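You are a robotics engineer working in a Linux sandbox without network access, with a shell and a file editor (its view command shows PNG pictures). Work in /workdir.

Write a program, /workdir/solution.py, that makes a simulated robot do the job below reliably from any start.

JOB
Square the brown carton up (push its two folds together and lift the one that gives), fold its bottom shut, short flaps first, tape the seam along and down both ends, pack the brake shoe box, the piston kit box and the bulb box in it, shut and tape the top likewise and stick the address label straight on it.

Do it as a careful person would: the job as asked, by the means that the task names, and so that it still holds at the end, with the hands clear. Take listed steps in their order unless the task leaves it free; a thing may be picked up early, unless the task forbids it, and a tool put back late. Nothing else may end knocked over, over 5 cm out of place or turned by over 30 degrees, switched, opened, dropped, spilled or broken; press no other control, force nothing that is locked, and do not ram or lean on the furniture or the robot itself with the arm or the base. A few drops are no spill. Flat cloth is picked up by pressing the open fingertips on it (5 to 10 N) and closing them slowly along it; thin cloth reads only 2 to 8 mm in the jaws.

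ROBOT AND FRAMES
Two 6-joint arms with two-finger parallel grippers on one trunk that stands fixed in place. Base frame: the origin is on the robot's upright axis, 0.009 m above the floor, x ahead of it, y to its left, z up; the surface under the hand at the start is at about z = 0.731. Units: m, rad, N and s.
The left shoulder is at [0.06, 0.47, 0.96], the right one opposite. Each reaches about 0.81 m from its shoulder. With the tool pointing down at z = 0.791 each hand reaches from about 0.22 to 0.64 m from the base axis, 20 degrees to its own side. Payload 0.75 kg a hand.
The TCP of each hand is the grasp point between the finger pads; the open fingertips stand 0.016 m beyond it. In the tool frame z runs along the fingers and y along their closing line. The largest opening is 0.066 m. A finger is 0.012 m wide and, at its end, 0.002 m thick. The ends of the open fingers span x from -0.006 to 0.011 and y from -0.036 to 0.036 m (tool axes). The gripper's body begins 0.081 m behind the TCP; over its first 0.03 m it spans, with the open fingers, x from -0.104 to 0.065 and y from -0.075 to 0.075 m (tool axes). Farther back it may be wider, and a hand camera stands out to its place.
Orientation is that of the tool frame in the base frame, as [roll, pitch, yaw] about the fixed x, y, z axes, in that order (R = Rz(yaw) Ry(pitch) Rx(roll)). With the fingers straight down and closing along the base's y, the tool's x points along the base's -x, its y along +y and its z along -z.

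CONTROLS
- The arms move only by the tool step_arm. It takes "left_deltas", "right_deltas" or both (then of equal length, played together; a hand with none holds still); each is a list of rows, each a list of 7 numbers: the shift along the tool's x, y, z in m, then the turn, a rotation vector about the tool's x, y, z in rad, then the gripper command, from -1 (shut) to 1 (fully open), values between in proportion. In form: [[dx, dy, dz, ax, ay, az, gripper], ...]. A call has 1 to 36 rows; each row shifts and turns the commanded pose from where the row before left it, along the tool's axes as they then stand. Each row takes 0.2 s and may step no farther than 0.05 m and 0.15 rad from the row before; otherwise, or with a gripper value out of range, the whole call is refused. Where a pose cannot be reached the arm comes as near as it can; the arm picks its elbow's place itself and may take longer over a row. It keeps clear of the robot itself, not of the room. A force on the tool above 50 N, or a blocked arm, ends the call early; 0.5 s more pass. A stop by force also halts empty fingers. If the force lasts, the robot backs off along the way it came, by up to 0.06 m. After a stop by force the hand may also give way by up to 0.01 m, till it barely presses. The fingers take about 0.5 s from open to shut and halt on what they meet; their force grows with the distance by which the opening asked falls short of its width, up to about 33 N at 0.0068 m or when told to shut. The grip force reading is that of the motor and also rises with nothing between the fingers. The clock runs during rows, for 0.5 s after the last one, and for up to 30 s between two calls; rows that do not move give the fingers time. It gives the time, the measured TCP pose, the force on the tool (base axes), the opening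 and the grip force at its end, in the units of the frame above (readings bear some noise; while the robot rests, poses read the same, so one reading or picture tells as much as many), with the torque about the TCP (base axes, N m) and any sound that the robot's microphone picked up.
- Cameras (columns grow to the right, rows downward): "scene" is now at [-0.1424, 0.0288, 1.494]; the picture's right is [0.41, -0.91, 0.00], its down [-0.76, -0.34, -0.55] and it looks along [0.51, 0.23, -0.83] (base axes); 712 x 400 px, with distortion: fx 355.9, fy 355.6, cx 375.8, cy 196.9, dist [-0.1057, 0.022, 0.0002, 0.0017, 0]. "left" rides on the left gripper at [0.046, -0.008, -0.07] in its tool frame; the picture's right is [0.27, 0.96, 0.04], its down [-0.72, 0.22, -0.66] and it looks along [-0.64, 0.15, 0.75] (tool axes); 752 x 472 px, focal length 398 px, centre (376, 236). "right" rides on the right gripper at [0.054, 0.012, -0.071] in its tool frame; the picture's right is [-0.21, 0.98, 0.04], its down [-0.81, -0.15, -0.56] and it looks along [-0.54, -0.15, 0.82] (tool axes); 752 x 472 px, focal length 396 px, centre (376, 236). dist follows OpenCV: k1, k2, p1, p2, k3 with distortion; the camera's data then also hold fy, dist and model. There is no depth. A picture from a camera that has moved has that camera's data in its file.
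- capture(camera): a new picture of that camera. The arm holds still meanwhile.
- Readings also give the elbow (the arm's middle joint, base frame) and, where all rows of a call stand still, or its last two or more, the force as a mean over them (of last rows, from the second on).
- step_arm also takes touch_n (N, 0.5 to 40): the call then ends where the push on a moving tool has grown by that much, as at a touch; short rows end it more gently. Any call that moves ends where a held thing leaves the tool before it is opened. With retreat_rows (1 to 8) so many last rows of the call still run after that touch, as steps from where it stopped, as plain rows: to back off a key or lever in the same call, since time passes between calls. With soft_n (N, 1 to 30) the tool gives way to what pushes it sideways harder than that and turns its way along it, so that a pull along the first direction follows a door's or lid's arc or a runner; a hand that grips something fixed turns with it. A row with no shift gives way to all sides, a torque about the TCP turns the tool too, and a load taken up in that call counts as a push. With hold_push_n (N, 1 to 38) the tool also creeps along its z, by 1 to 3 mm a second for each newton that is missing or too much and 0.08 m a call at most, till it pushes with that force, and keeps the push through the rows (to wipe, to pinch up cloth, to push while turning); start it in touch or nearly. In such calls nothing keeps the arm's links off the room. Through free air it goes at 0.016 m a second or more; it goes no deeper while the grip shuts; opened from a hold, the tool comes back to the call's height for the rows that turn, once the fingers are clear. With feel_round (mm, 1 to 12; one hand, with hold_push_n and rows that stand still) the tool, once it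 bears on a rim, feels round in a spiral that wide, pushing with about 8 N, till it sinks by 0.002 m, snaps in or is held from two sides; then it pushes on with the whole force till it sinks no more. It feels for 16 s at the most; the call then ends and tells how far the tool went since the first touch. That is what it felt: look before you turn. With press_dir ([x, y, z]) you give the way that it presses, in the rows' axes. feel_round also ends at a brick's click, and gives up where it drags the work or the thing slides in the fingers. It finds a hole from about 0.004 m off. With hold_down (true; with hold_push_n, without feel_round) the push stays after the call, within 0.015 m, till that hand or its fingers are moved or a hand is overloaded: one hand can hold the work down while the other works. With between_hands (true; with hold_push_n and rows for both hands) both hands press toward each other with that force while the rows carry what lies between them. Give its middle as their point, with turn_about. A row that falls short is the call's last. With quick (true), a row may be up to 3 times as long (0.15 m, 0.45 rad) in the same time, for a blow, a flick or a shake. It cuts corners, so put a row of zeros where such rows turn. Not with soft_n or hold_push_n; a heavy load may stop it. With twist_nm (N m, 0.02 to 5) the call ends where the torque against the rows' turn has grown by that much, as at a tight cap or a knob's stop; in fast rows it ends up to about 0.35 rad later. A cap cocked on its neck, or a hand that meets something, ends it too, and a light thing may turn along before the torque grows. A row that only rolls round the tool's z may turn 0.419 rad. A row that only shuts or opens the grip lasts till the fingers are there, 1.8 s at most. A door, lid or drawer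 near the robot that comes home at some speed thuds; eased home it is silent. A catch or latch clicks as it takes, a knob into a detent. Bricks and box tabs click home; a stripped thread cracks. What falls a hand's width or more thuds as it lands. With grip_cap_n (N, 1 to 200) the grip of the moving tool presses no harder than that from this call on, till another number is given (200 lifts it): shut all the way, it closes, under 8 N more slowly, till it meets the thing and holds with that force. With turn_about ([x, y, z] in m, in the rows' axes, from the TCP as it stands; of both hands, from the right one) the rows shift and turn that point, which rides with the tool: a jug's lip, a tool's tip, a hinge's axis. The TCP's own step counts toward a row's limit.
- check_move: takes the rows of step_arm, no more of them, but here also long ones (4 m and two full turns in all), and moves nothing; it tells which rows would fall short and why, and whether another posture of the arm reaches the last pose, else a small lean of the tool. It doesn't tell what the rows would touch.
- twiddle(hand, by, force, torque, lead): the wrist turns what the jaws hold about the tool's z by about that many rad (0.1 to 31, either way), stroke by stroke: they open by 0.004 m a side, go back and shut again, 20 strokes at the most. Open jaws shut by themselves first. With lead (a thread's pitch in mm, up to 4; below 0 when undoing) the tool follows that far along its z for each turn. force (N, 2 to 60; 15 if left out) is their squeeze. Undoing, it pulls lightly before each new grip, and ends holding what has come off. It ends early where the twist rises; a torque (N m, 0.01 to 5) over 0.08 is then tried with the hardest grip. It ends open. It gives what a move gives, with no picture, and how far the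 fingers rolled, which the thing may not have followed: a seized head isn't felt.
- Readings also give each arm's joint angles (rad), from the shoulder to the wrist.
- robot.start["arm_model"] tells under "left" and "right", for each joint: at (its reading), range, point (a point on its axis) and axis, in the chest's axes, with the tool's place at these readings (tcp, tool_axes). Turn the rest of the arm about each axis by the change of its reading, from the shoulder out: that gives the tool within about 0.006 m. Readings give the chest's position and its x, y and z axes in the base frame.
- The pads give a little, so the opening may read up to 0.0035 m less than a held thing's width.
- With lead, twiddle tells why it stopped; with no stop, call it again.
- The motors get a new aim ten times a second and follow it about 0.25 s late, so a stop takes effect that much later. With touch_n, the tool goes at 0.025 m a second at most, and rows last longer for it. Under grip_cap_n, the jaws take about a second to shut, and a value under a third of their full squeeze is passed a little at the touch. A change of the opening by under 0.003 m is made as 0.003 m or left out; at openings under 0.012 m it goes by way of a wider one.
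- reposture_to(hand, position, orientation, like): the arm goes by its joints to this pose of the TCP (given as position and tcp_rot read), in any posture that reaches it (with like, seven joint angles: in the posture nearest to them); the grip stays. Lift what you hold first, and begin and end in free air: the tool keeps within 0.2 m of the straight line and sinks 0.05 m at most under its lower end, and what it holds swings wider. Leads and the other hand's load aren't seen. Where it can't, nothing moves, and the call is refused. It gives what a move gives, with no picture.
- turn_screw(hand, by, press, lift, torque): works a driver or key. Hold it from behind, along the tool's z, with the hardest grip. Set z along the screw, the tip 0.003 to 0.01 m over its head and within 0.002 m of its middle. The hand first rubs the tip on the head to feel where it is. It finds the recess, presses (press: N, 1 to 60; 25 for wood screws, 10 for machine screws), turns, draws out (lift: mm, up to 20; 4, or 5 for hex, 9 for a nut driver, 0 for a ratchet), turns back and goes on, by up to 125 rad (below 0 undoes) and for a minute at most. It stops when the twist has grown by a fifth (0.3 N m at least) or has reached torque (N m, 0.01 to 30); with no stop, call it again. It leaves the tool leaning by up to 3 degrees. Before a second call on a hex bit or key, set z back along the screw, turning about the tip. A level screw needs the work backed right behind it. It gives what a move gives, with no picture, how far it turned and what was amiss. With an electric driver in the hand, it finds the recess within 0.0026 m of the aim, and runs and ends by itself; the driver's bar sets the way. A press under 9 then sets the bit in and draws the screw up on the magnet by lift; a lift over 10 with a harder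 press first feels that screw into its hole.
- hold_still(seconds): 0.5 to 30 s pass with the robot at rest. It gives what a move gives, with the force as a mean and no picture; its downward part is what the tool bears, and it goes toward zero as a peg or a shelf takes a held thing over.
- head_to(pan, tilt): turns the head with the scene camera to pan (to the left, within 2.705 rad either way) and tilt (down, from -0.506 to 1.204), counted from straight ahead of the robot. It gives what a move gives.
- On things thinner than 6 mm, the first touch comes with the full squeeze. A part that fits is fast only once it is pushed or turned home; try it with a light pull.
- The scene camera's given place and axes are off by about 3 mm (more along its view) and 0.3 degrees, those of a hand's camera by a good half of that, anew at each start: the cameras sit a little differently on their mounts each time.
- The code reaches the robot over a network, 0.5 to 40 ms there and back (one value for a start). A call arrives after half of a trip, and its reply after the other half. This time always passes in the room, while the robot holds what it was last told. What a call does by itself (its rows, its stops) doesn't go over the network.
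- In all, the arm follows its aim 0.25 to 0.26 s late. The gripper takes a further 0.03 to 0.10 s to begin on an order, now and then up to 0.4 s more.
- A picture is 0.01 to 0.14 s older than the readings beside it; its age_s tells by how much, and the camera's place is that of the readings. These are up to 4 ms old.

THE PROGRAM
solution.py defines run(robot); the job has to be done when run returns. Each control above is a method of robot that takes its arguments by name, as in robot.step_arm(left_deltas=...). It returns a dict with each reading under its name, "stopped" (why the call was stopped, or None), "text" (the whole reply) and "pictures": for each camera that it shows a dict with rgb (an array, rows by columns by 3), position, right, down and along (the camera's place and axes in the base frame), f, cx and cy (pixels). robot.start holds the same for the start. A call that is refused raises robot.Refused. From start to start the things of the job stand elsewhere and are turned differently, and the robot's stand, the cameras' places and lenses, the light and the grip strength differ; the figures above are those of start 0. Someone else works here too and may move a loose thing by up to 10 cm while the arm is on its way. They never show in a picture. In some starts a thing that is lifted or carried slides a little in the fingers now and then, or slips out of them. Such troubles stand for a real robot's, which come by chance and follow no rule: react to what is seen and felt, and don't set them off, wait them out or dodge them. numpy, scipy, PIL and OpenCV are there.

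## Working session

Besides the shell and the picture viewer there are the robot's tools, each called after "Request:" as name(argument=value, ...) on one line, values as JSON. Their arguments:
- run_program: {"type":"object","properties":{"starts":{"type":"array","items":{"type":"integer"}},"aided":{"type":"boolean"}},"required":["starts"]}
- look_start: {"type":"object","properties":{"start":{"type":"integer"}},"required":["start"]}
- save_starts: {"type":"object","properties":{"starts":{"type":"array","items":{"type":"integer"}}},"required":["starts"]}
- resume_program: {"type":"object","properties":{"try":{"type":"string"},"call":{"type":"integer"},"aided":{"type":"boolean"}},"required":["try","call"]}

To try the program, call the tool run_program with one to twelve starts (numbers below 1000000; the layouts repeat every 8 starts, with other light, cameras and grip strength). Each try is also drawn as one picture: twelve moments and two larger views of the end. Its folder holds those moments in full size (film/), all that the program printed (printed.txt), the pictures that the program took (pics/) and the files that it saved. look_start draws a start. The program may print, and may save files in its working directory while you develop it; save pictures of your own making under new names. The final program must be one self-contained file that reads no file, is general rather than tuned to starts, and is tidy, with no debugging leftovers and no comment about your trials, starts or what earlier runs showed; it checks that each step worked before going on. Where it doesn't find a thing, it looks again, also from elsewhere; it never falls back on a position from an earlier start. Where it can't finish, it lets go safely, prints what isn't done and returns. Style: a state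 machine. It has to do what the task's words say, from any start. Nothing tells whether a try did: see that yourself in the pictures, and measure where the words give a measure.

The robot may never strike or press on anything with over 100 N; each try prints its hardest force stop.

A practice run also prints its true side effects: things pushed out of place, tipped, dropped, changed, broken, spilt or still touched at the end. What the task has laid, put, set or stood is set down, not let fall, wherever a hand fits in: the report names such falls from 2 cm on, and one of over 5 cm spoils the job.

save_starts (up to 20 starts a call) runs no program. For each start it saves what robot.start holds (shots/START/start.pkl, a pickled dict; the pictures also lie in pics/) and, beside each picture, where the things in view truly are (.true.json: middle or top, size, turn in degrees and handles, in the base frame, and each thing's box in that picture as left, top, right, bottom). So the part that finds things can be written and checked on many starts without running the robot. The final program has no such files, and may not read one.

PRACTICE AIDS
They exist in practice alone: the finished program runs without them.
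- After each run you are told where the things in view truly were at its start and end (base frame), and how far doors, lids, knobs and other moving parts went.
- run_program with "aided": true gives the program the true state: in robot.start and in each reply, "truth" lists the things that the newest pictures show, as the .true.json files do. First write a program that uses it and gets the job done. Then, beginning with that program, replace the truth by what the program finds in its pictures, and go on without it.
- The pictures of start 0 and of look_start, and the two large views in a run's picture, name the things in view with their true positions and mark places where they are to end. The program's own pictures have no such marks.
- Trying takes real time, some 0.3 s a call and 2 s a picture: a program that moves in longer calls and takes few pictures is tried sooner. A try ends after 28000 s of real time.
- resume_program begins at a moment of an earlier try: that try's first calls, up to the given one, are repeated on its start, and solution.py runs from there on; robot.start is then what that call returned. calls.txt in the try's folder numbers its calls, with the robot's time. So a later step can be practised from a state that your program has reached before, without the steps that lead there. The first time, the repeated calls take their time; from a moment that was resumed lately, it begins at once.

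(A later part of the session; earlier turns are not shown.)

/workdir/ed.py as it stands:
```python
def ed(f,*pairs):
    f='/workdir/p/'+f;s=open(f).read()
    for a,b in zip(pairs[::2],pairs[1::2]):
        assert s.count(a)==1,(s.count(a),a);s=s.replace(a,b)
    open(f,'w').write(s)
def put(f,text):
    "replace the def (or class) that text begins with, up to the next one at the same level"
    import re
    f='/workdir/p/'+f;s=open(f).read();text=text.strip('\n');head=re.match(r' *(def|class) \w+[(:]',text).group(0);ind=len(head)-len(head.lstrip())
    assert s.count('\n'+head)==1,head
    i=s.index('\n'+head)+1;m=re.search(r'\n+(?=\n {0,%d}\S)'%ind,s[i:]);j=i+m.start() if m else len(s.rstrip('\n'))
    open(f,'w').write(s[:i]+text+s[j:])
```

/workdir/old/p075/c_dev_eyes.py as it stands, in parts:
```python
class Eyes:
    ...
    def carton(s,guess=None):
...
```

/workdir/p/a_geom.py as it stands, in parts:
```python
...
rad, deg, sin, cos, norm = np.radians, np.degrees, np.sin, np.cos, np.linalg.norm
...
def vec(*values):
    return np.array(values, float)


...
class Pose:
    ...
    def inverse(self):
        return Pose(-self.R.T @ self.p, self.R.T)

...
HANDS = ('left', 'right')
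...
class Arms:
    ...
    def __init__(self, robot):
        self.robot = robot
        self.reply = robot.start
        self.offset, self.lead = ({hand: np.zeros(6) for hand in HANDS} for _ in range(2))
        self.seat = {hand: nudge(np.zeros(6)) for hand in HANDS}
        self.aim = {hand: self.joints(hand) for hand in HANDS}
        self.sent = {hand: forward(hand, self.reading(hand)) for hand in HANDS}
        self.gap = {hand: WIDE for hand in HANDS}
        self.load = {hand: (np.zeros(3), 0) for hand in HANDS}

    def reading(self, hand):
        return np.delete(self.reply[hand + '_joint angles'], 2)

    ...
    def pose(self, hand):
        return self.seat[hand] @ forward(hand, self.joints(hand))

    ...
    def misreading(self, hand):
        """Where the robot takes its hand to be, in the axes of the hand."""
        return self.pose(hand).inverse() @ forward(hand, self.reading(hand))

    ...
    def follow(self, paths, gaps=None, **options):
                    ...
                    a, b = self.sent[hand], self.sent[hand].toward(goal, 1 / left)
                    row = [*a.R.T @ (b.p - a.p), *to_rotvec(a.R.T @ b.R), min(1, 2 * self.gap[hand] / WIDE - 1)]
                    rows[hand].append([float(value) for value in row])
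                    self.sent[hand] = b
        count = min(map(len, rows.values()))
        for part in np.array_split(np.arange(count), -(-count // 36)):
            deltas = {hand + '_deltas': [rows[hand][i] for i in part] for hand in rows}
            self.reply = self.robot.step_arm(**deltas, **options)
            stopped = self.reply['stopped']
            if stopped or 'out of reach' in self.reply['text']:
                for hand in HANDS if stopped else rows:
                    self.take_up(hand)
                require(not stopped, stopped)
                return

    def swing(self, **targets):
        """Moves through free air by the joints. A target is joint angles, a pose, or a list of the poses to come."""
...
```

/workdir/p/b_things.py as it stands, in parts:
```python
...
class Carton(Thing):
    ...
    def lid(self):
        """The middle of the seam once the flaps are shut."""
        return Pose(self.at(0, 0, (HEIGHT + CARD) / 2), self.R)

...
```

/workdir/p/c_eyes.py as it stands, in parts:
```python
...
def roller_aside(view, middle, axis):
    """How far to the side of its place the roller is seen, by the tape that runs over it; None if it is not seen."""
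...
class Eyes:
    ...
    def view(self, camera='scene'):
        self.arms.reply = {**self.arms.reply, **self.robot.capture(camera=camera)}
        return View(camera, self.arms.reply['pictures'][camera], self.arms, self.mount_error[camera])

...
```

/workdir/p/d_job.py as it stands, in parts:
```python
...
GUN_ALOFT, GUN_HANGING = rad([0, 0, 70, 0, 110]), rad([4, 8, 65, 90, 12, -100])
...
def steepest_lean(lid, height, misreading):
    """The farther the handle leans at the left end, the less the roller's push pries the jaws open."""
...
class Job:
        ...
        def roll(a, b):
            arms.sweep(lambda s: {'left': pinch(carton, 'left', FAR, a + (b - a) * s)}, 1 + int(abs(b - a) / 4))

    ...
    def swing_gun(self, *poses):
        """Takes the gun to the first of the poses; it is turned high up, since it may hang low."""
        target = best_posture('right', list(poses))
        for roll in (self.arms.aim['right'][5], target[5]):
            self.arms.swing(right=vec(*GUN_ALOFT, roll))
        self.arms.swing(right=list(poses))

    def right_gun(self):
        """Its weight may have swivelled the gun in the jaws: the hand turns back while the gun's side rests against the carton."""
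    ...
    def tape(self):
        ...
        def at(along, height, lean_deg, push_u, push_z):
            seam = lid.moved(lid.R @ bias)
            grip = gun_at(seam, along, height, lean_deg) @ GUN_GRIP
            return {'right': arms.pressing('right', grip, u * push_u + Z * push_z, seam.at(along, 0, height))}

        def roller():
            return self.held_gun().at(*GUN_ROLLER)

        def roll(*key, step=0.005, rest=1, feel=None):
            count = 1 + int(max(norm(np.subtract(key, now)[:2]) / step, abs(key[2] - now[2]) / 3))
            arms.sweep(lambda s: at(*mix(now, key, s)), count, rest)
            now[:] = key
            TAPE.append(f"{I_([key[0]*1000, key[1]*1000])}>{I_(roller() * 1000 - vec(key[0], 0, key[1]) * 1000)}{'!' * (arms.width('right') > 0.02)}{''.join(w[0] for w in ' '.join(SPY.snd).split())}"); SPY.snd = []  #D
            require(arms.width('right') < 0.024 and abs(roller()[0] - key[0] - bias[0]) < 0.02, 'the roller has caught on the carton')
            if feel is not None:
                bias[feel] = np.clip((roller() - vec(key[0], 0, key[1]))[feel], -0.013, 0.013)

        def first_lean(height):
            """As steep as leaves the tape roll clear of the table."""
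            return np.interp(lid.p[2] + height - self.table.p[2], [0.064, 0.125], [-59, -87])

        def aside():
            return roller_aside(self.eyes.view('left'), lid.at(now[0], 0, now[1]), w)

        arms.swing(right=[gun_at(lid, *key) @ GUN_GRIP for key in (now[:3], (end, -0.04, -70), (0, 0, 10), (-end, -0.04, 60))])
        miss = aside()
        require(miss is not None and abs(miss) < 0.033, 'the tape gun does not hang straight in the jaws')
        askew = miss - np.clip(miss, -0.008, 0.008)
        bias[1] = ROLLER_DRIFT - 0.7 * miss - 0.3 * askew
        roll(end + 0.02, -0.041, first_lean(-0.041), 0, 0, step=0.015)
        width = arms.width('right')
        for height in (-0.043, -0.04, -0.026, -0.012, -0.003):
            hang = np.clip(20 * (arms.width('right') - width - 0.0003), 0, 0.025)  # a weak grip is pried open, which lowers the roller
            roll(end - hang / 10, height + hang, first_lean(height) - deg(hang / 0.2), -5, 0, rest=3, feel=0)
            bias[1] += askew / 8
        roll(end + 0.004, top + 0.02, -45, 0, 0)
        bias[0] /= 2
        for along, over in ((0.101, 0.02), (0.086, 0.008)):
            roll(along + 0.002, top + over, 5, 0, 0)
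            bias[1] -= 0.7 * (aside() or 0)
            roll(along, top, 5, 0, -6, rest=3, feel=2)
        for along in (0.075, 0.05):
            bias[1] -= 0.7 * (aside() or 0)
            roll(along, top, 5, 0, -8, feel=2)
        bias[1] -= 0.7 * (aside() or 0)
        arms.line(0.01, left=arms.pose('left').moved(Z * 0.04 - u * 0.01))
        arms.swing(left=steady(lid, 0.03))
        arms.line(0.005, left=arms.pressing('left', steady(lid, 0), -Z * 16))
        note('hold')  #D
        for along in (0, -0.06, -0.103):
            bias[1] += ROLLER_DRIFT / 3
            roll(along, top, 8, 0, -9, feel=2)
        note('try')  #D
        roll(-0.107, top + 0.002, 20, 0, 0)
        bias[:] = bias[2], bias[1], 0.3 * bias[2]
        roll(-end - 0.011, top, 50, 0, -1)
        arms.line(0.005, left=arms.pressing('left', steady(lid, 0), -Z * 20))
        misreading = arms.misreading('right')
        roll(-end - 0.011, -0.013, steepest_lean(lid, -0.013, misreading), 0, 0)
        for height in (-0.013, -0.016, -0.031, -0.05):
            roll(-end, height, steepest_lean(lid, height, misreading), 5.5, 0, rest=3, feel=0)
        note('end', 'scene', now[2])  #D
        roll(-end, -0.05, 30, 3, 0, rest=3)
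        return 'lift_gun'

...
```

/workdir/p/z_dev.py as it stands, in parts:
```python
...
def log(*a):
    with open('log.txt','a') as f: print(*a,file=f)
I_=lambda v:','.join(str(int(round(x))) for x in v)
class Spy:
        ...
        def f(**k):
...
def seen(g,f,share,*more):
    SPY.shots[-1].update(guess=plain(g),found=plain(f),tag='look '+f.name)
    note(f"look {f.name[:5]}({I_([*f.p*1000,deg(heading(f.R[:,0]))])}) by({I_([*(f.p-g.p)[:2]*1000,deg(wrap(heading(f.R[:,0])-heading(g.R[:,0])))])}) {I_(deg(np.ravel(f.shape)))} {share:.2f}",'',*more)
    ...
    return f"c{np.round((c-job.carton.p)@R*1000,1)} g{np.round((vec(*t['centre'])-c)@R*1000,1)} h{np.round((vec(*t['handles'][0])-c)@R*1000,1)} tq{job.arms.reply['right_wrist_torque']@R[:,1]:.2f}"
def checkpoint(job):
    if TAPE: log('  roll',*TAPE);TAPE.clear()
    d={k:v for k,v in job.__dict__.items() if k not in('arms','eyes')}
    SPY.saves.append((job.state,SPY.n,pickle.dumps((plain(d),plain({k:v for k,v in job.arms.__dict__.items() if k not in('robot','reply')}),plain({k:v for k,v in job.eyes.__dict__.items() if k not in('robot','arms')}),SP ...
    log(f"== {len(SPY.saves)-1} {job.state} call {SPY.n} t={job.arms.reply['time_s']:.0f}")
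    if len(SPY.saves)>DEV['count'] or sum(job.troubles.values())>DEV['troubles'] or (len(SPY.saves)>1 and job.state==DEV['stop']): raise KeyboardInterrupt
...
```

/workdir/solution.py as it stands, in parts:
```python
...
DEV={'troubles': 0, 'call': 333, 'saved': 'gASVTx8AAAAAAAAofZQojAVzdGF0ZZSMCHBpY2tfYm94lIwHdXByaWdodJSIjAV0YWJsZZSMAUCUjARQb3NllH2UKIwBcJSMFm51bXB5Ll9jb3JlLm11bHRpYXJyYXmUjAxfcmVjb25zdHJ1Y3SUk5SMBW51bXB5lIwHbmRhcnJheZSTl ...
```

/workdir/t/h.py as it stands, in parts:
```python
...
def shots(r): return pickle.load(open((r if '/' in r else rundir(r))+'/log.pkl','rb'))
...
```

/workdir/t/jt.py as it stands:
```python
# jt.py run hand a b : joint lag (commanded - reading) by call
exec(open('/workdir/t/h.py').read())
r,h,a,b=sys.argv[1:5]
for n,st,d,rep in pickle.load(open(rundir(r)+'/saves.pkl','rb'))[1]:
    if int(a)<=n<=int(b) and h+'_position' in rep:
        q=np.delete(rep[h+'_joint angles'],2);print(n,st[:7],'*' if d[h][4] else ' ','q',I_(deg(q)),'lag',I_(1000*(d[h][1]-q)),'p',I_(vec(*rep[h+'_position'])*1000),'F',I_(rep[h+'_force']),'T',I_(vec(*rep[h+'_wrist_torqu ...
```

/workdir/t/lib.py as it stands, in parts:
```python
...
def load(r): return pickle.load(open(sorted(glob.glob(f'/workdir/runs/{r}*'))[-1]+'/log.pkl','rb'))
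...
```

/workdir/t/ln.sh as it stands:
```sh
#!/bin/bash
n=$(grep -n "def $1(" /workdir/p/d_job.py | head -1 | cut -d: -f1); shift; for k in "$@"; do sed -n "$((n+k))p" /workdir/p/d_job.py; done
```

```bash
cd /workdir && cat > t/cw.py <<'E'
import sys,glob,re
for r in sorted(sum((glob.glob(f'/workdir/runs/{a}*') for a in sys.argv[1:]),[])):
    L=open(r+'/log.txt').read().split('\n')
    for i,l in enumerate(L):
        if l.startswith('  roll '):
            w=l.split()[1:];k=[j for j,x in enumerate(w) if x.startswith('-60,')]
            res=[x for x in L[i:i+12] if x.startswith('  tape')][:3]
            ok=''.join('+' if max(map(int,x.split()[1].split(',')))<85 else '-' for x in res)
            if k: print(r[-3:],ok,'1st',w[2].split('>')[1].split(',')[0],*[re.sub(r'^-1\d\d,|(?<=\d),-?\d+(?=,-?\d+\D*$)','',x) if j>1 else x for j,x in enumerate(w[k[0]+1:])])
            else: print(r[-3:],'aborted',*w[-3:])
E
python3 t/cw.py 132 134 136; grep -h -o "heard.*" -r runs/132_start56/calls.txt | sort | uniq -c | head -5; python3 - <<'E'
import pickle
tr=pickle.load(open('/workdir/runs/132_start56/saves.pkl','rb'))[1]
print({l for t in tr for l in t[3]['text'].split('\n') if l.startswith('heard')}); print([ (k,v) for t in tr if 'heard' in t[3]['text'] for k,v in t[3].items() if 'heard' in k or 'sound' in k][:3])
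E
```

```text
t51 +++ 1st -3 -103,12>4,6,-1r -107,14>-3,5,-2 12>-2,-3 -13>-1,-2 -13>7,1 -16>9,0r -31>8,-1r -50>8,-1 -50>12,4
t51  1st -6 -103,12>7,13,-2rr -107,14>0,12,-3 12>-1,-5 -13>-2,-2 -13>8,-12 -16>18,-30!rsr
t51 +++ 1st -6 -103,12>5,13,-3rr -107,14>-3,11,-3 12>-4,-5 -13>-3,-5 -13>6,-1r -16>10,1 -31>18,0! -50>23,1! -50>18,5!
t52 +++ 1st -3 -103,12>3,8,-4r -107,14>-4,6,-6 12>-7,-5 -13>-5,-4 -13>6,0 -16>9,0r -31>10,-2 -50>9,-1 -50>11,2s
t52 +++ 1st -8 -103,12>4,16,-6rr -107,14>-4,15,-6 12>-8,-5 -13>-7,-5 -13>5,-2 -16>11,-1r -31>15,-1 -50>20,-3! -50>18,3!
t56 +++ 1st -6 -103,12>4,6,-4r -107,14>-3,8,-6 12>-5,-5 -13>-2,-1 -13>6,0 -16>8,1r -31>8,-1r -50>8,-1r -50>6,0s
t56 +-+ 1st -6 -103,12>4,6,-6rr -107,14>-3,4,-9 12>-7,-7 -13>-3,-2 -13>-12,0 -16>-10,3 -31>-5,16 -50>6,-1 -50>5,-2s
t56 +-+ 1st -7 -103,12>4,6,-7rr -107,14>-4,5,-9 12>-7,-6 -13>-7,0 -13>-17,4 -16>-14,8 -31>-1,-4 -50>6,-1 -50>5,-1s
t56 +++ 1st -7 -103,12>4,5,-6rr -107,14>0,3,-9 12>-3,-7 -13>-5,-4 -13>7,-8 -16>9,-2r -31>9,-3r -50>10,0rsr -50>7,-2s
t57 +++ 1st -6 -103,12>2,6,-4r -107,14>-3,4,-6 12>-3,-3 -13>-2,-3 -13>3,1 -16>5,0r -31>6,-1r -50>8,-1 -50>3,-1s
t57 +++ 1st -8 -103,12>4,4,-8rr -107,14>-2,2,-10 12>-8,-7 -13>-6,-6 -13>4,-4 -16>6,-2r -31>9,-1r -50>9,-1rsr -50>5,-2s
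t58 +++ 1st -2 -103,12>5,3,-2r -107,14>0,3,-2 12>-3,-4 -13>-3,-2 -13>4,-1 -16>5,1r -31>5,0r -50>6,1r -50>3,3s
t58 +++ 1st -6 -103,12>4,4,-6rr -107,14>-3,2,-7 12>-6,-7 -13>-5,-5 -13>6,-3 -16>8,0r -31>9,-4r -50>10,-4rsr -50>6,-1s
t59 +++ 1st -3 -103,12>5,9,-4r -107,14>-2,7,-3 12>-5,-5 -13>-3,-3 -13>6,-1 -16>8,0r -31>7,-2r -50>8,-1 -50>8,1s
t59 +++ 1st -2 -103,12>3,10,-5r -107,14>-3,10,-7 12>-4,-7 -13>-5,-5 -13>7,-2 -16>9,-1r -31>13,-3r -50>17,-3sr -50>15,4s
t60 +++ 1st 1 -103,12>5,2,0r -107,14>-1,-1,-3r 12>-3,-6 -13>-2,-4 -13>-1,-1r -16>0,-2 -31>0,-3r -50>0,-2r -50>-4,2s
t60 +++ 1st -5 -103,12>3,11,-7rr -107,14>-3,9,-8 12>-9,-8 -13>-7,-5 -13>6,-2 -16>8,-1r -31>10,-1r -50>12,-3rsr -50>8,-2s
t61 +++ 1st -6 -103,12>4,6,-5rr -107,14>-2,6,-6 12>-3,-7 -13>-5,-6 -13>5,-2 -16>8,-2r -31>9,-2r -50>10,-3r -50>8,-1s
t61 +++ 1st -5 -103,12>4,8,-3rr -107,14>-4,7,-4 12>-3,-5 -13>-2,-3 -13>5,1 -16>6,3r -31>6,3r -50>7,2rsr -50>2,1s
t62 +++ 1st -4 -103,12>3,8,-2r -107,14>-3,6,-2 12>-5,-5 -13>-1,-2 -13>9,-10 -16>10,-3r -31>10,1 -50>10,-1r -50>7,0s
t62 +++ 1st -7 -103,12>0,8,-7r -107,14>-6,8,-9 12>-7,-7 -13>-8,4 -13>4,0 -16>9,-3r -31>10,-1r -50>11,-3rsr -50>6,-2rs
t63 +++ 1st -3 -103,12>1,14,-4rr -107,14>-3,14,-5 12>-7,-6 -13>-4,-3 -13>4,0 -16>6,1r -31>10,-4r -50>10,-2r -50>9,1s
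t63 aborted 103,32>5,10,0 101,12>17,9,-12r 88,20>27,15,-13r
t63 +++ 1st -4 -103,12>6,6,-3r -107,14>1,6,-4r 12>-2,-4 -13>-2,-5 -13>5,0 -16>6,-1r -31>7,3 -50>10,3rsr -50>9,3s
101 +++ 1st 1 -103,12>8,2,1rr -107,14>2,4,0 12>0,-6 -13>2,-3 -13>4,1r -16>4,2 -31>4,-1r -50>5,-2 -50>10,4
101 --+ 1st -3 -103,12>6,13,1r -107,14>0,13,2 12>1,-4 -13>0,-3 -13>5,2 -16>8,3 -31>15,4! -50>21,2! -50>14,9!
{'heard: snap', 'heard: rip', 'heard: rip, rip', 'heard: rip, snap, rip'}
[('heard', 'rip'), ('heard', 'rip'), ('heard', 'rip')]
```

```bash
cd /workdir && cat > /tmp/e.py <<'E'
from ed import *
ed('a_geom.py','''        self.load = {hand: (np.zeros(3), 0) for hand in HANDS}

''','''        self.load = {hand: (np.zeros(3), 0) for hand in HANDS}
        self.sounds = Counter()

''','''            stopped = self.reply['stopped']
''','''            self.sounds.update(str(self.reply.get('heard')).split(', '))
            stopped = self.reply['stopped']
''')
ed('d_job.py','''            return roller_aside(self.eyes.view('left'), lid.at(now[0], 0, now[1]), w)

''','''            return roller_aside(self.eyes.view('left'), lid.at(now[0], 0, now[1]), w)

        def hang(per_opening):
            """How far the roller has sunk because a weak grip has been pried open."""
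            return np.clip(per_opening * (arms.width('right') - width - 0.0003), 0, 0.025)

        def press_left_end(height):
            height += hang(14)
            roll(-end, height, steepest_lean(lid, height, arms.misreading('right')), 5.5, 0, rest=3, feel=0)

''','''            hang = np.clip(20 * (arms.width('right') - width - 0.0003), 0, 0.025)  # a weak grip is pried open, which lowers the roller
            roll(end - hang / 10, height + hang, first_lean(height) - deg(hang / 0.2), -5, 0, rest=3, feel=0)
''','''            sunk = hang(20)
            roll(end - sunk / 10, height + sunk, first_lean(height) - deg(sunk / 0.2), -5, 0, rest=3, feel=0)
''','''        for along in (0, -0.06, -0.103):
''','''        for along in (0, -0.06, -0.095):
''','''        roll(-0.107, top + 0.002, 20, 0, 0)
        bias[:] = bias[2], bias[1], 0.3 * bias[2]
        roll(-end - 0.011, top, 50, 0, -1)
''','''        roll(now[0] - roller()[0] - 0.105, top, 8, 0, -9, rest=2)
        roll(min(-0.108, roller()[0]), top + 0.002, 20, 0, 0)
        bias[:] = 0.003 - 0.5 * bias[2], bias[1], 0.3 * bias[2]
        roll(-end - 0.017, top, 50, 0, -1)
''','''        misreading = arms.misreading('right')
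        roll(-end - 0.011, -0.013, steepest_lean(lid, -0.013, misreading), 0, 0)
        for height in (-0.013, -0.016, -0.031, -0.05):
            roll(-end, height, steepest_lean(lid, height, misreading), 5.5, 0, rest=3, feel=0)
''','''        roll(-end - 0.017, -0.007, steepest_lean(lid, -0.012, arms.misreading('right')), 0, 0)
        width, rips = arms.width('right'), arms.sounds['rip']
        for first in (-0.012, -0.006, 0):
            if arms.sounds['rip'] == rips:  # the tape is heard unrolling once it has taken round the corner
                for height in (first, first - 0.002, -0.031):
                    press_left_end(height)
        press_left_end(-0.05)
''','''        roll(-end, -0.05, 30, 3, 0, rest=3)
''','''        roll(-end, now[1], 30, 3, 0, rest=3)
''','''SPY.snd).split())}"); SPY.snd = []  #D''','''SPY.snd).split())}{trueroller(self)}"); SPY.snd = []  #D''')
ed('z_dev.py','def checkpoint(job):','''def trueroller(job):
    if 'roller' not in DEV['watch']: return ''
    SPY.capture(camera='scene');SPY.shots.pop();t=SPY.seen.get('red tape gun');L=job.carton.lid().inverse()
    if not t: return '[?]'
    c,h=(complex(*L.at(*p)[::2]) for p in (t['centre'],t['handles'][0]));k=(c-h)/complex(.088,.017);r=c+k/abs(k)*complex(.141,-.05)
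    return f"[{r.real*1e3:.0f},{r.imag*1e3:.0f};{job.arms.width('right')*1e4:.0f}]"
def checkpoint(job):''')
E
python3 - < /tmp/e.py; grep -n "watch" mk2 | head -3; ./mk2 -r 136_start101 -i 12 -q -t 0 -stop take_label -w roller
```

```text
2:# mk2 [-r RUN -i SAVE] [-state S] [-stop S] [-n count] [-w watch,..] [-q] [-final]
10:    D=dict(troubles=a.t,call=0,saved=None,state=a.state,stop=a.stop,count=a.n,watch=a.w.split(','),pics=not a.q,reply=None)
resume 136_start101 call 465 tape
built 1918 lines
```

Request:
resume_program(try="136_start101", call=465, aided=true)

```text
start 101: the program ran to its end; ended at 940 s after 3 calls; force stops 0; side effects: pa carton back top is still touched; pa carton front top is still touched; picture: runs/137_start101/film.png
truly, at the start (base frame, m): brown carton middle [0.446, -0.056, 0.748], turned -101.0 degrees; brake shoe box middle [0.664, 0.099, 0.766], turned 97.0 degrees; brown carton inside top [0.402, -0.047, 0.825], turned -101.0 degrees; piston kit box middle [0.432, 0.139, 0.768], turned 97.0 degrees; bulb box middle [0.569, 0.195, 0.764], turned -89.0 degrees; address label middle [0.741, 0.217, 0.822], turned -128.0 degrees; brown carton back bottom flap middle [0.329, -0.185, 0.757], turned to 0.0 degrees (shut 90.0, open 0.0); brown carton back wall middle [0.416, -0.203, 0.757], turned to 178.0 degrees (shut 90.0, open 0.0); brown carton front bottom flap middle [0.359, -0.038, 0.748], turned to 0.0 degrees (shut 90.0, open 0.0); brown carton left bottom flap middle [0.369, -0.005, 0.755], turned to 0.0 degrees (shut 90.0, open 0.0); brown carton left wall middle [0.453, -0.022, 0.755], turned to 2.0 degrees (shut 90.0, open 0.0); brown carton back top flap middle [0.503, -0.22, 0.757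], turned to 0.0 degrees (shut 90.0, open 0.0); brown carton front top flap middle [0.533, -0.074, 0.748], turned to 0.0 degrees (shut 90.0, open 0.0); brown carton left top flap middle [0.536, -0.038, 0.755], turned to 0.0 degrees (shut 90.0, open 0.0); red tape gun middle [0.481, -0.432, 0.776], turned 28.0 degrees
truly, at the end (base frame, m): brown carton middle [0.484, -0.067, 0.799], turned -56.0 degrees; piston kit box middle [0.488, -0.154, 0.775], turned -146.0 degrees; address label middle [0.741, 0.217, 0.822], turned -128.0 degrees; brown carton left top flap middle [0.381, -0.05, 0.846], turned to 89.7 degrees (shut 90.0, open 0.0); brown carton front top flap middle [0.452, -0.088, 0.85], turned to 88.9 degrees (shut 90.0, open 0.0); brown carton back top flap middle [0.39, -0.135, 0.85], turned to 89.6 degrees (shut 90.0, open 0.0); brown carton left wall middle [0.359, -0.018, 0.799], turned to 88.2 degrees (shut 90.0, open 0.0); brown carton back wall middle [0.359, -0.156, 0.799], turned to 91.8 degrees (shut 90.0, open 0.0); brown carton right top flap middle [0.461, -0.174, 0.846], turned to 89.7 degrees (shut 90.0, open 0.0); brown carton right wall middle [0.483, -0.205, 0.799], turned to 88.2 degrees (shut 90.0, open 0.0); red tape gun middle [0.419, -0.292, 0.774], turned -15.0 degrees; carton leaflet middle [0.795, -0.138, 0.879], turned -98.0 degrees
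truly, parts that move: brown carton back bottom flap turns from 90 (shut) to 0 (open) degrees: 0 at the start, 0 to 90.2 on the way, 90 at the end; brown carton back wall turns from 90 (shut) to 0 (open) degrees: 178 at the start, 91.6 to 178 on the way, 91.8 at the end; brown carton front bottom flap turns from 90 (shut) to 0 (open) degrees: 0 at the start, 0 to 90.2 on the way, 90 at the end; brown carton left bottom flap turns from 90 (shut) to 0 (open) degrees: 0 at the start, 0 to 89.9 on the way, 89.7 at the end; brown carton left wall turns from 90 (shut) to 0 (open) degrees: 2 at the start, 2 to 88.4 on the way, 88.2 at the end; brown carton back top flap turns from 90 (shut) to 0 (open) degrees: 0 at the start, 0 to 90.3 on the way, 89.6 at the end; brown carton front top flap turns from 90 (shut) to 0 (open) degrees: 0 at the start, -1.5 to 90.3 on the way, 88.9 at the end; brown carton left top flap turns from 90 (shut) to 0 (open) degrees: 0 at the start, 0 to 122.2 on the way, 89.7 at the end
tape: the tape gun does not hang straight in the jaws
```

```bash
cd /workdir && grep -E "^  (roll|tape|STOP|note)|TROUB|Error" runs/137_start101/log.txt | cut -c1-1100
```

```text
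  [1] TROUBLE the tape gun does not hang straight in the jaws r(595,-345,1052) lag(0,1,-4) F(2,0,4) w0 |
```

```bash
cd /workdir && ls runs/137_start101/film; sed -n '438,470p' runs/137_start101/calls.txt | tr '\n' ';'; echo; sed -n '438,470p' runs/136_start101/calls.txt | tr '\n' ';'; python3 t/jt.py 136_start101 right 444 466 | grep -v ' take_gu   q' | cut -c1-130
```

```text
00_666s.png
01_701s.png
02_701s.png
03_740s.png
04_781s.png
05_824s.png
06_824s.png
07_868s.png
08_917s.png
09_935s.png
10_935s.png
11_940s.png
438 873.5 s capture;439 875.9 s step_arm;440 878.1 s step_arm;441 880.2 s step_arm;442 882.9 s step_arm;443 887.1 s step_arm;444 887.1 s capture;445 895.0 s step_arm;446 897.0 s step_arm;447 897.0 s capture;448 898.2 s step_arm;449 900.3 s step_arm;450 901.4 s step_arm;451 903.0 s step_arm;452 908.1 s step_arm;453 908.1 s capture;454 910.1 s step_arm;455 912.2 s step_arm;456 916.5 s step_arm;457 918.9 s step_arm;458 921.0 s step_arm;459 926.1 s step_arm;460 927.1 s step_arm;461 928.8 s step_arm;462 930.3 s step_arm;463 931.5 s step_arm;464 933.6 s reposture_to;465 934.8 s step_arm;466 934.8 s capture;467 939.8 s step_arm;468 939.8 s capture;
438 873.5 s capture;439 875.9 s step_arm;440 878.1 s step_arm;441 880.2 s step_arm;442 882.9 s step_arm;443 887.1 s step_arm;444 887.1 s capture;445 895.0 s step_arm;446 897.0 s step_arm;447 897.0 s capture;448 898.2 s step_arm;449 900.3 s step_arm;450 901.4 s step_arm;451 903.0 s step_arm;452 908.1 s step_arm;453 908.1 s capture;454 910.1 s step_arm;455 914.7 s step_arm;456 919.0 s step_arm;457 921.4 s step_arm;458 923.5 s step_arm;459 928.7 s step_arm;460 929.6 s step_arm;461 931.3 s step_arm;462 935.3 s step_arm;463 936.4 s step_arm;464 937.5 s reposture_to;465 938.7 s step_arm;466 938.7 s capture;467 943.7 s step_arm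;468 943.7 s capture;469 946.5 s step_arm;470 948.6 s step_arm;445 take_gu * q -1,6,102,-4,71,154 lag -5,-4,1,3,0,2 p 439,-487,960 F -1,1,2 T 1,2,1 w34.0 g0
446 take_gu * q -1,15,112,-4,52,153 lag 4,-1,1,-3,-5,10 p 437,-488,851 F 2,1,3 T -8,25,0 w34.0 g0
448 take_gu * q -1,19,114,-4,46,153 lag 0,-4,-3,0,2,1 p 438,-489,820 F 2,1,5 T 4,25,-9 w34.0 g0
449 take_gu * q -1,27,115,-4,37,152 lag 0,3,2,-3,-9,10 p 438,-488,763 F 1,-1,9 T -5,21,-7 w33.8 g0
450 take_gu * q -1,27,115,-4,37,152 lag 0,-34,2,-3,0,8 p 437,-488,763 F 9,0,-4 T -2,25,-4 w34.0 g0
451 take_gu * q -1,27,115,-4,37,152 lag 0,-34,2,-3,0,8 p 437,-488,763 F 6,1,0 T 7,8,0 w19.6 g22
452 take_gu * q 4,16,68,-4,95,157 lag 2,-7,-25,1,8,5 p 503,-454,1062 F -14,0,-10 T -31,1,2 w19.3 g21
454 right_g * q 1,0,71,-4,108,157 lag -1,-39,-11,4,12,3 p 408,-476,1158 F 13,0,3 T -29,0,-3 w19.3 g21
455 right_g * q 1,0,71,-4,109,12 lag 3,-37,-12,-4,-5,-2197 p 404,-478,1158 F -1,1,-11 T -4,-56,0 w19.3 g21
456 right_g * q 1,0,71,-4,109,-114 lag 1,-37,-12,-4,-2,-2 p 405,-477,1158 F 2,0,-7 T 23,13,-6 w19.3 g21
457 right_g * q 8,24,74,36,89,-114 lag 5,-15,1,18,-5,-3 p 492,-289,1011 F 2,0,-1 T -10,40,13 w19.3 g21
458 right_g * q 15,20,85,37,80,-114 lag 2,-53,-2,15,-7,-10 p 459,-242,984 F 14,3,-4 T -3,37,16 w19.3 g21
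459 right_g * q 8,45,81,85,116,-130 lag 7,-14,-17,20,4,2 p 447,-233,996 F -13,-2,-1 T -33,2,-19 w18.7 g21
460 right_g * q 7,45,79,86,117,-127 lag 1,-14,-17,19,10,-4 p 456,-243,1006 F -13,-1,-2 T -20,5,-17 w18.7 g21
461 right_g * q 6,36,74,92,117,-113 lag 0,-59,-18,19,-3,-6 p 461,-245,1099 F -1,-1,-10 T 1,13,25 w18.7 g21
462 right_g * q 5,8,65,86,11,-96 lag 2,-55,-20,7,-8,-20 p 634,-384,1387 F 6,0,-5 T 6,2,24 w18.7 g22
463 right_g * q 5,8,65,86,10,-97 lag 2,-55,-20,6,-7,-15 p 634,-386,1388 F 2,1,-6 T 16,0,12 w18.7 g21
464 right_g   q 5,8,65,87,-12,-98 lag 5,-30,-9,-12,-12,5 p 638,-464,1392 F 3,0,-4 T 1,-5,21 w18.7 g21
465 right_g * q 5,8,65,88,-13,-99 lag 1,-30,-9,-34,-3,21 p 638,-467,1391 F 1,-1,-4 T -2,-7,21 w18.7 g21
```

```bash
cd /workdir && python3 - <<'E'
import cv2,numpy as np,os
print([f for f in sorted(os.listdir('runs/137_start101/pics')) if f.endswith('png')][-8:])
a=[cv2.resize(cv2.imread(f'runs/137_start101/film/{n}.png'),(560,315),interpolation=cv2.INTER_AREA) for n in('08_917s','09_935s')]
cv2.imwrite('t/a.png',np.hstack(a))
E
```

```text
['521_scene.png', '523_left.png']
```

View /workdir/t/a.png

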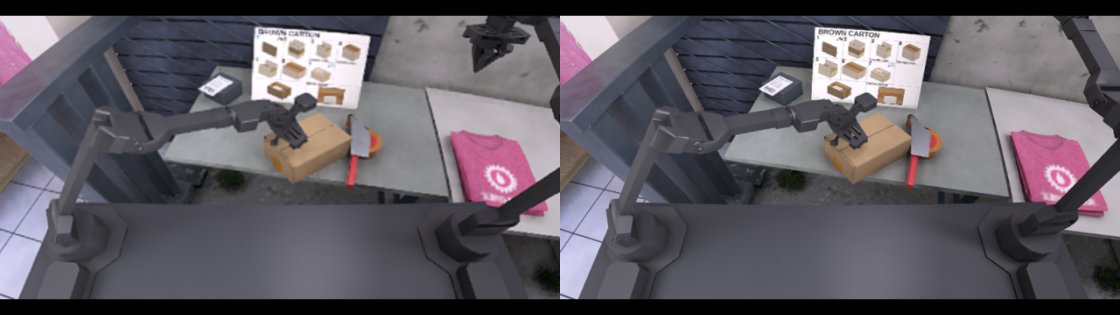

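```bash
cd /workdir; cp p/d_job.py /tmp/d_job.bak; cat > /tmp/e.py <<'E'
from ed import *
ed('d_job.py','''        for roll in (self.arms.aim['right'][5], target[5]):
            self.arms.swing(right=vec(*GUN_ALOFT, roll))
''','''        for roll in (self.arms.aim['right'][5], target[5]):
            log('  inhand', inhand(self))  #D
            self.arms.swing(right=vec(*GUN_ALOFT, roll))
        log('  inhand', inhand(self))  #D
''')
ed('z_dev.py','def checkpoint(job):','''def inhand(job):
    if 'roller' not in DEV['watch']: return ''
    SPY.capture(camera='right');SPY.shots.pop();t=SPY.seen.get('red tape gun')
    if not t: SPY.capture(camera='scene');SPY.shots.pop();t=SPY.seen.get('red tape gun')
    if not t: return '[?]'
    L=job.arms.pose('right').inverse();c,h=(L.at(*p) for p in (t['centre'],t['handles'][0]));d=c-h;a=np.arctan2(d[2],d[0]);k=-complex(c[0],c[2])*np.exp(-1j*a)
    return f"c{I_(c*1000)} h{I_(h*1000)} droop{deg(a):.0f} tcp({k.real*1e3:.1f},{-k.imag*1e3:.1f}) w{job.arms.width('right')*1e3:.1f}"
def checkpoint(job):''')
E
python3 - < /tmp/e.py; ./mk2 -r 136_start101 -i 11 -q -t 0 -stop take_label -w roller
```

```text
resume 136_start101 call 452 right_gun
built 1927 lines
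```

Request:
resume_program(try="136_start101", call=452, aided=true)

```text
start 101: the program ran to its end; ended at 1066 s after 102 calls; force stops 0; side effects: none; picture: runs/138_start101/film.png
truly, at the start (base frame, m): brown carton middle [0.446, -0.056, 0.748], turned -101.0 degrees; brake shoe box middle [0.664, 0.099, 0.766], turned 97.0 degrees; brown carton inside top [0.402, -0.047, 0.825], turned -101.0 degrees; piston kit box middle [0.432, 0.139, 0.768], turned 97.0 degrees; bulb box middle [0.569, 0.195, 0.764], turned -89.0 degrees; address label middle [0.741, 0.217, 0.822], turned -128.0 degrees; brown carton back bottom flap middle [0.329, -0.185, 0.757], turned to 0.0 degrees (shut 90.0, open 0.0); brown carton back wall middle [0.416, -0.203, 0.757], turned to 178.0 degrees (shut 90.0, open 0.0); brown carton front bottom flap middle [0.359, -0.038, 0.748], turned to 0.0 degrees (shut 90.0, open 0.0); brown carton left bottom flap middle [0.369, -0.005, 0.755], turned to 0.0 degrees (shut 90.0, open 0.0); brown carton left wall middle [0.453, -0.022, 0.755], turned to 2.0 degrees (shut 90.0, open 0.0); brown carton back top flap middle [0.503, -0.22, 0.757], turned to 0.0 degrees (shut 90.0, open 0.0); brown carton front top flap middle [0.533, -0.074, 0.748], turned to 0.0 degrees (shut 90.0, open 0.0); brown carton left top flap middle [0.536, -0.038, 0.755], turned to 0.0 degrees (shut 90.0, open 0.0); red tape gun middle [0.481, -0.432, 0.776], turned 28.0 degrees
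truly, at the end (base frame, m): brown carton middle [0.484, -0.068, 0.799], turned -56.0 degrees; address label middle [0.741, 0.217, 0.822], turned -128.0 degrees; brown carton back top flap middle [0.391, -0.136, 0.85], turned to 90.2 degrees (shut 90.0, open 0.0); brown carton right top flap middle [0.461, -0.175, 0.846], turned to 90.0 degrees (shut 90.0, open 0.0); brown carton back wall middle [0.359, -0.157, 0.799], turned to 91.8 degrees (shut 90.0, open 0.0); brown carton right wall middle [0.483, -0.206, 0.799], turned to 88.2 degrees (shut 90.0, open 0.0); red tape gun middle [0.481, -0.435, 0.776], turned 26.0 degrees; brown carton front top flap middle [0.452, -0.089, 0.849], turned to 90.3 degrees (shut 90.0, open 0.0); brown carton left top flap middle [0.381, -0.051, 0.846], turned to 90.0 degrees (shut 90.0, open 0.0)
truly, parts that move: brown carton back bottom flap turns from 90 (shut) to 0 (open) degrees: 0 at the start, 0 to 90.2 on the way, 90 at the end; brown carton back wall turns from 90 (shut) to 0 (open) degrees: 178 at the start, 91.6 to 178 on the way, 91.8 at the end; brown carton front bottom flap turns from 90 (shut) to 0 (open) degrees: 0 at the start, 0 to 90.2 on the way, 90 at the end; brown carton left bottom flap turns from 90 (shut) to 0 (open) degrees: 0 at the start, 0 to 89.9 on the way, 89.7 at the end; brown carton left wall turns from 90 (shut) to 0 (open) degrees: 2 at the start, 2 to 88.4 on the way, 88.2 at the end; brown carton back top flap turns from 90 (shut) to 0 (open) degrees: 0 at the start, 0 to 90.3 on the way, 90.2 at the end; brown carton front top flap turns from 90 (shut) to 0 (open) degrees: 0 at the start, -1.5 to 90.3 on the way, 90.3 at the end; brown carton left top flap turns from 90 (shut) to 0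 (open) degrees: 0 at the start, 0 to 122.2 on the way, 90 at the end
```

```bash
cd /workdir && grep -E "^  (roll|tape|STOP|note|inhand)|TROUB|Error" runs/138_start101/log.txt | cut -c1-1100
```

```text
  inhand c60,-17,30 h-9,0,-34 droop43 tcp(-64.2,-18.7) w19.3
  inhand c60,-17,30 h-8,-1,-33 droop43 tcp(-64.5,-18.8) w19.3
  inhand c63,-17,30 h-5,-1,-34 droop43 tcp(-67.0,-21.4) w19.3
  roll 146,-41>0,-8,-2[148,-44;187] 126,-43>-2,-10,-1r[130,-51;191] 126,-38>-4,-9,-3[129,-51;193] 126,-20>-6,-9,-6![128,-44;201] 124,10>-3,-5,-9!r[129,-31;215] 124,22>-1,-5,-10![129,-24;217] 130,32>-1,-4,1[138,29;187] 103,32>-1,-6,-1[106,33;184] 101,12>3,0,-1r[107,13;184] 88,20>1,1,-2[93,21;184] 86,12>2,2,-1[91,13;184] 75,12>5,4,-1r[84,12;184] 50,12>3,7,-2r[56,13;184] 0,12>5,11,-2rr[11,13;184] -60,12>6,11,-3rr[-47,13;184] -95,12>7,14,-3r[-81,13;184] -112,12>6,14,-2r[-96,13;184] -108,14>1,13,-4[-106,13;184] -144,12>5,13,-5[-141,5;186] -144,-7>5,17,-4[-141,-15;187] -126,-12>8,15,0[-125,-24;193] -126,-10>10,15,0r[-126,-28;199] -126,-18>17,17,1![-125,-44;210] -126,-25>19,16,1![-125,-50;208] -126,-25>21,13,-2![-134,-35;210]
  inhand c66,-19,-34 h-26,-3,-15 droop-12 tcp(-71.0,-19.9) w18.4
  inhand c67,-18,23 h-6,-5,-36 droop39 tcp(-66.9,-24.4) w18.3
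  inhand c66,-14,24 h-7,-1,-36 droop39 tcp(-65.7,-23.3) w18.3
  tape 43,43,43,44,43,43,43,43,44,43,43,43,44,44,44,44,44,44,43,44,44,44,44,44,44,44,44,44,44,43,44,44,44,44,44,45
  tape 49,50,49,49,49
  tape 70,70,71,70,71
```

```bash
cd /workdir && cat > /tmp/e.py <<'E'
from ed import *
ed('d_job.py','roll(-end - 0.017, -0.007, steepest_lean(lid, -0.012,','roll(-end - 0.017, -0.004, steepest_lean(lid, -0.008,','for first in (-0.012, -0.006, 0):','for first in (-0.008, -0.002, 0.004):')
E
python3 - < /tmp/e.py; ./mk2 -r 132_start56 -i 33 -q -t 0 -stop take_label -w roller
```

```text
resume 132_start56 call 454 tape
built 1927 lines
```

Request:
resume_program(try="132_start56", call=454, aided=true)

```text
start 56: the program ran to its end; ended at 1039 s after 85 calls; force stops 0; side effects: none; picture: runs/139_start56/film.png
truly, at the start (base frame, m): brown carton middle [0.451, -0.078, 0.733], turned -102.0 degrees; brake shoe box middle [0.369, 0.165, 0.751], turned -101.0 degrees; brown carton inside top [0.407, -0.068, 0.81], turned -102.0 degrees; piston kit box middle [0.481, 0.194, 0.752], turned -119.0 degrees; bulb box middle [0.538, 0.12, 0.749], turned -104.0 degrees; address label middle [0.648, 0.125, 0.806], turned -102.0 degrees; brown carton back bottom flap middle [0.333, -0.205, 0.742], turned to 0.0 degrees (shut 90.0, open 0.0); brown carton front bottom flap middle [0.364, -0.059, 0.733], turned to 0.0 degrees (shut 90.0, open 0.0); brown carton left bottom flap middle [0.375, -0.025, 0.74], turned to 0.0 degrees (shut 90.0, open 0.0); brown carton back wall middle [0.42, -0.224, 0.742], turned to 178.0 degrees (shut 90.0, open 0.0); brown carton left wall middle [0.459, -0.043, 0.74], turned to 2.0 degrees (shut 90.0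, open 0.0); brown carton back top flap middle [0.506, -0.243, 0.742], turned to 0.0 degrees (shut 90.0, open 0.0); brown carton front top flap middle [0.538, -0.096, 0.733], turned to 0.0 degrees (shut 90.0, open 0.0); brown carton left top flap middle [0.542, -0.061, 0.74], turned to 0.0 degrees (shut 90.0, open 0.0); red tape gun middle [0.403, -0.457, 0.76], turned -69.0 degrees; carton leaflet middle [0.722, -0.213, 0.864], turned -102.0 degrees
truly, at the end (base frame, m): brown carton middle [0.488, -0.09, 0.783], turned -59.0 degrees; address label middle [0.648, 0.125, 0.806], turned -102.0 degrees; brown carton back top flap middle [0.389, -0.151, 0.834], turned to 90.2 degrees (shut 90.0, open 0.0); brown carton right top flap middle [0.46, -0.194, 0.83], turned to 90.0 degrees (shut 90.0, open 0.0); brown carton back wall middle [0.357, -0.171, 0.783], turned to 90.3 degrees (shut 90.0, open 0.0); red tape gun middle [0.401, -0.45, 0.76], turned -68.0 degrees; brown carton right wall middle [0.48, -0.226, 0.783], turned to 89.7 degrees (shut 90.0, open 0.0); brown carton front top flap middle [0.455, -0.11, 0.834], turned to 90.3 degrees (shut 90.0, open 0.0); brown carton left top flap middle [0.384, -0.068, 0.83], turned to 90.0 degrees (shut 90.0, open 0.0)
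truly, parts that move: brown carton back bottom flap turns from 90 (shut) to 0 (open) degrees: 0 at the start, -1.1 to 90.3 on the way, 90 at the end; brown carton front bottom flap turns from 90 (shut) to 0 (open) degrees: 0 at the start, 0 to 90.3 on the way, 90 at the end; brown carton left bottom flap turns from 90 (shut) to 0 (open) degrees: 0 at the start, 0 to 128 on the way, 89.7 at the end; brown carton back wall turns from 90 (shut) to 0 (open) degrees: 178 at the start, 45 to 178 on the way, 90.3 at the end; brown carton left wall turns from 90 (shut) to 0 (open) degrees: 2 at the start, 2 to 135 on the way, 89.7 at the end; brown carton back top flap turns from 90 (shut) to 0 (open) degrees: 0 at the start, -1.5 to 90.3 on the way, 90.2 at the end; brown carton front top flap turns from 90 (shut) to 0 (open) degrees: 0 at the start, -1.5 to 90.3 on the way, 90.3 at the end; brown carton left top flap turns from 90 (shut) to 0 (open) degrees: 0 at the start, 0 to 121.7 on the way, 90 at the end
```

```bash
cd /workdir && grep -E "^  (roll|tape|STOP|note|inhand)|TROUB|Error" $(ls -d runs/*_start56 | tail -1)/log.txt | cut -c1-1100; ls runs | tail -2
```

```text
  roll 146,-41>0,2,0[151,-35;194] 126,-43>-5,2,0r[126,-39;194] 126,-40>-6,3,0[126,-37;194] 126,-26>-7,2,-6[126,-34;194] 126,-12>-7,2,-6[126,-22;194] 126,-3>-7,2,-5r[126,-14;194] 130,32>-8,4,-2[130,30;194] 103,32>-3,5,-1[104,37;194] 101,12>-2,0,-5r[102,13;194] 88,20>-2,0,-6[90,20;194] 86,12>-1,1,-6r[88,13;194] 75,12>4,2,-5[84,13;194] 50,12>3,-1,-5r[57,14;194] 0,12>3,3,-6rr[5,13;194] -60,12>2,4,-6rr[-55,13;194] -95,12>4,4,-6r[-88,13;194] -109,12>3,5,-6r[-104,13;194] -108,14>-3,5,-9[-110,13;194] -144,12>4,4,-7[-143,13;194] -144,-4>6,7,-3[-143,-1;194] -126,-8>9,8,-1r[-127,-10;194] -126,-10>10,8,-1[-126,-14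;194] -126,-31>11,5,-1r[-126,-36;194] -126,-50>12,3,-2rsr[-127,-56;194] -126,-50>9,4,-1s[-132,-50;196]
  inhand c60,-15,-34 h-31,-1,-9 droop-15 tcp(-66.4,-16.8) w19.6
  inhand c67,-21,-12 h-26,-4,-11 droop-1 tcp(-67.2,-11.4) w19.3
  inhand c63,-15,-12 h-29,2,-11 droop-1 tcp(-63.6,-11.2) w19.3
  tape 45,46,46,46,46,46,47,46,47,46,45,46,45,46,45,46,46,45,46,46,46,46,46,46,46,46,46,47,47,46,47,47,47,47,47,48
  tape 64,64,64,64,63
  tape 68,68,66,66,64
138_start101
139_start56
```

```bash
cd /workdir && cat > /tmp/e.py <<'E'
from ed import *
ed('d_job.py','roll(-end - 0.017, -0.004, steepest_lean(lid, -0.008,','roll(-end - 0.017, -0.005, steepest_lean(lid, -0.009,','for first in (-0.008, -0.002, 0.004):','for first in (-0.009, -0.003, 0.003):')
E
python3 - < /tmp/e.py; ./mk2 -q -t 6; rm -rf old/p140; cp -r p old/p140
```

```text
built 1927 lines
```

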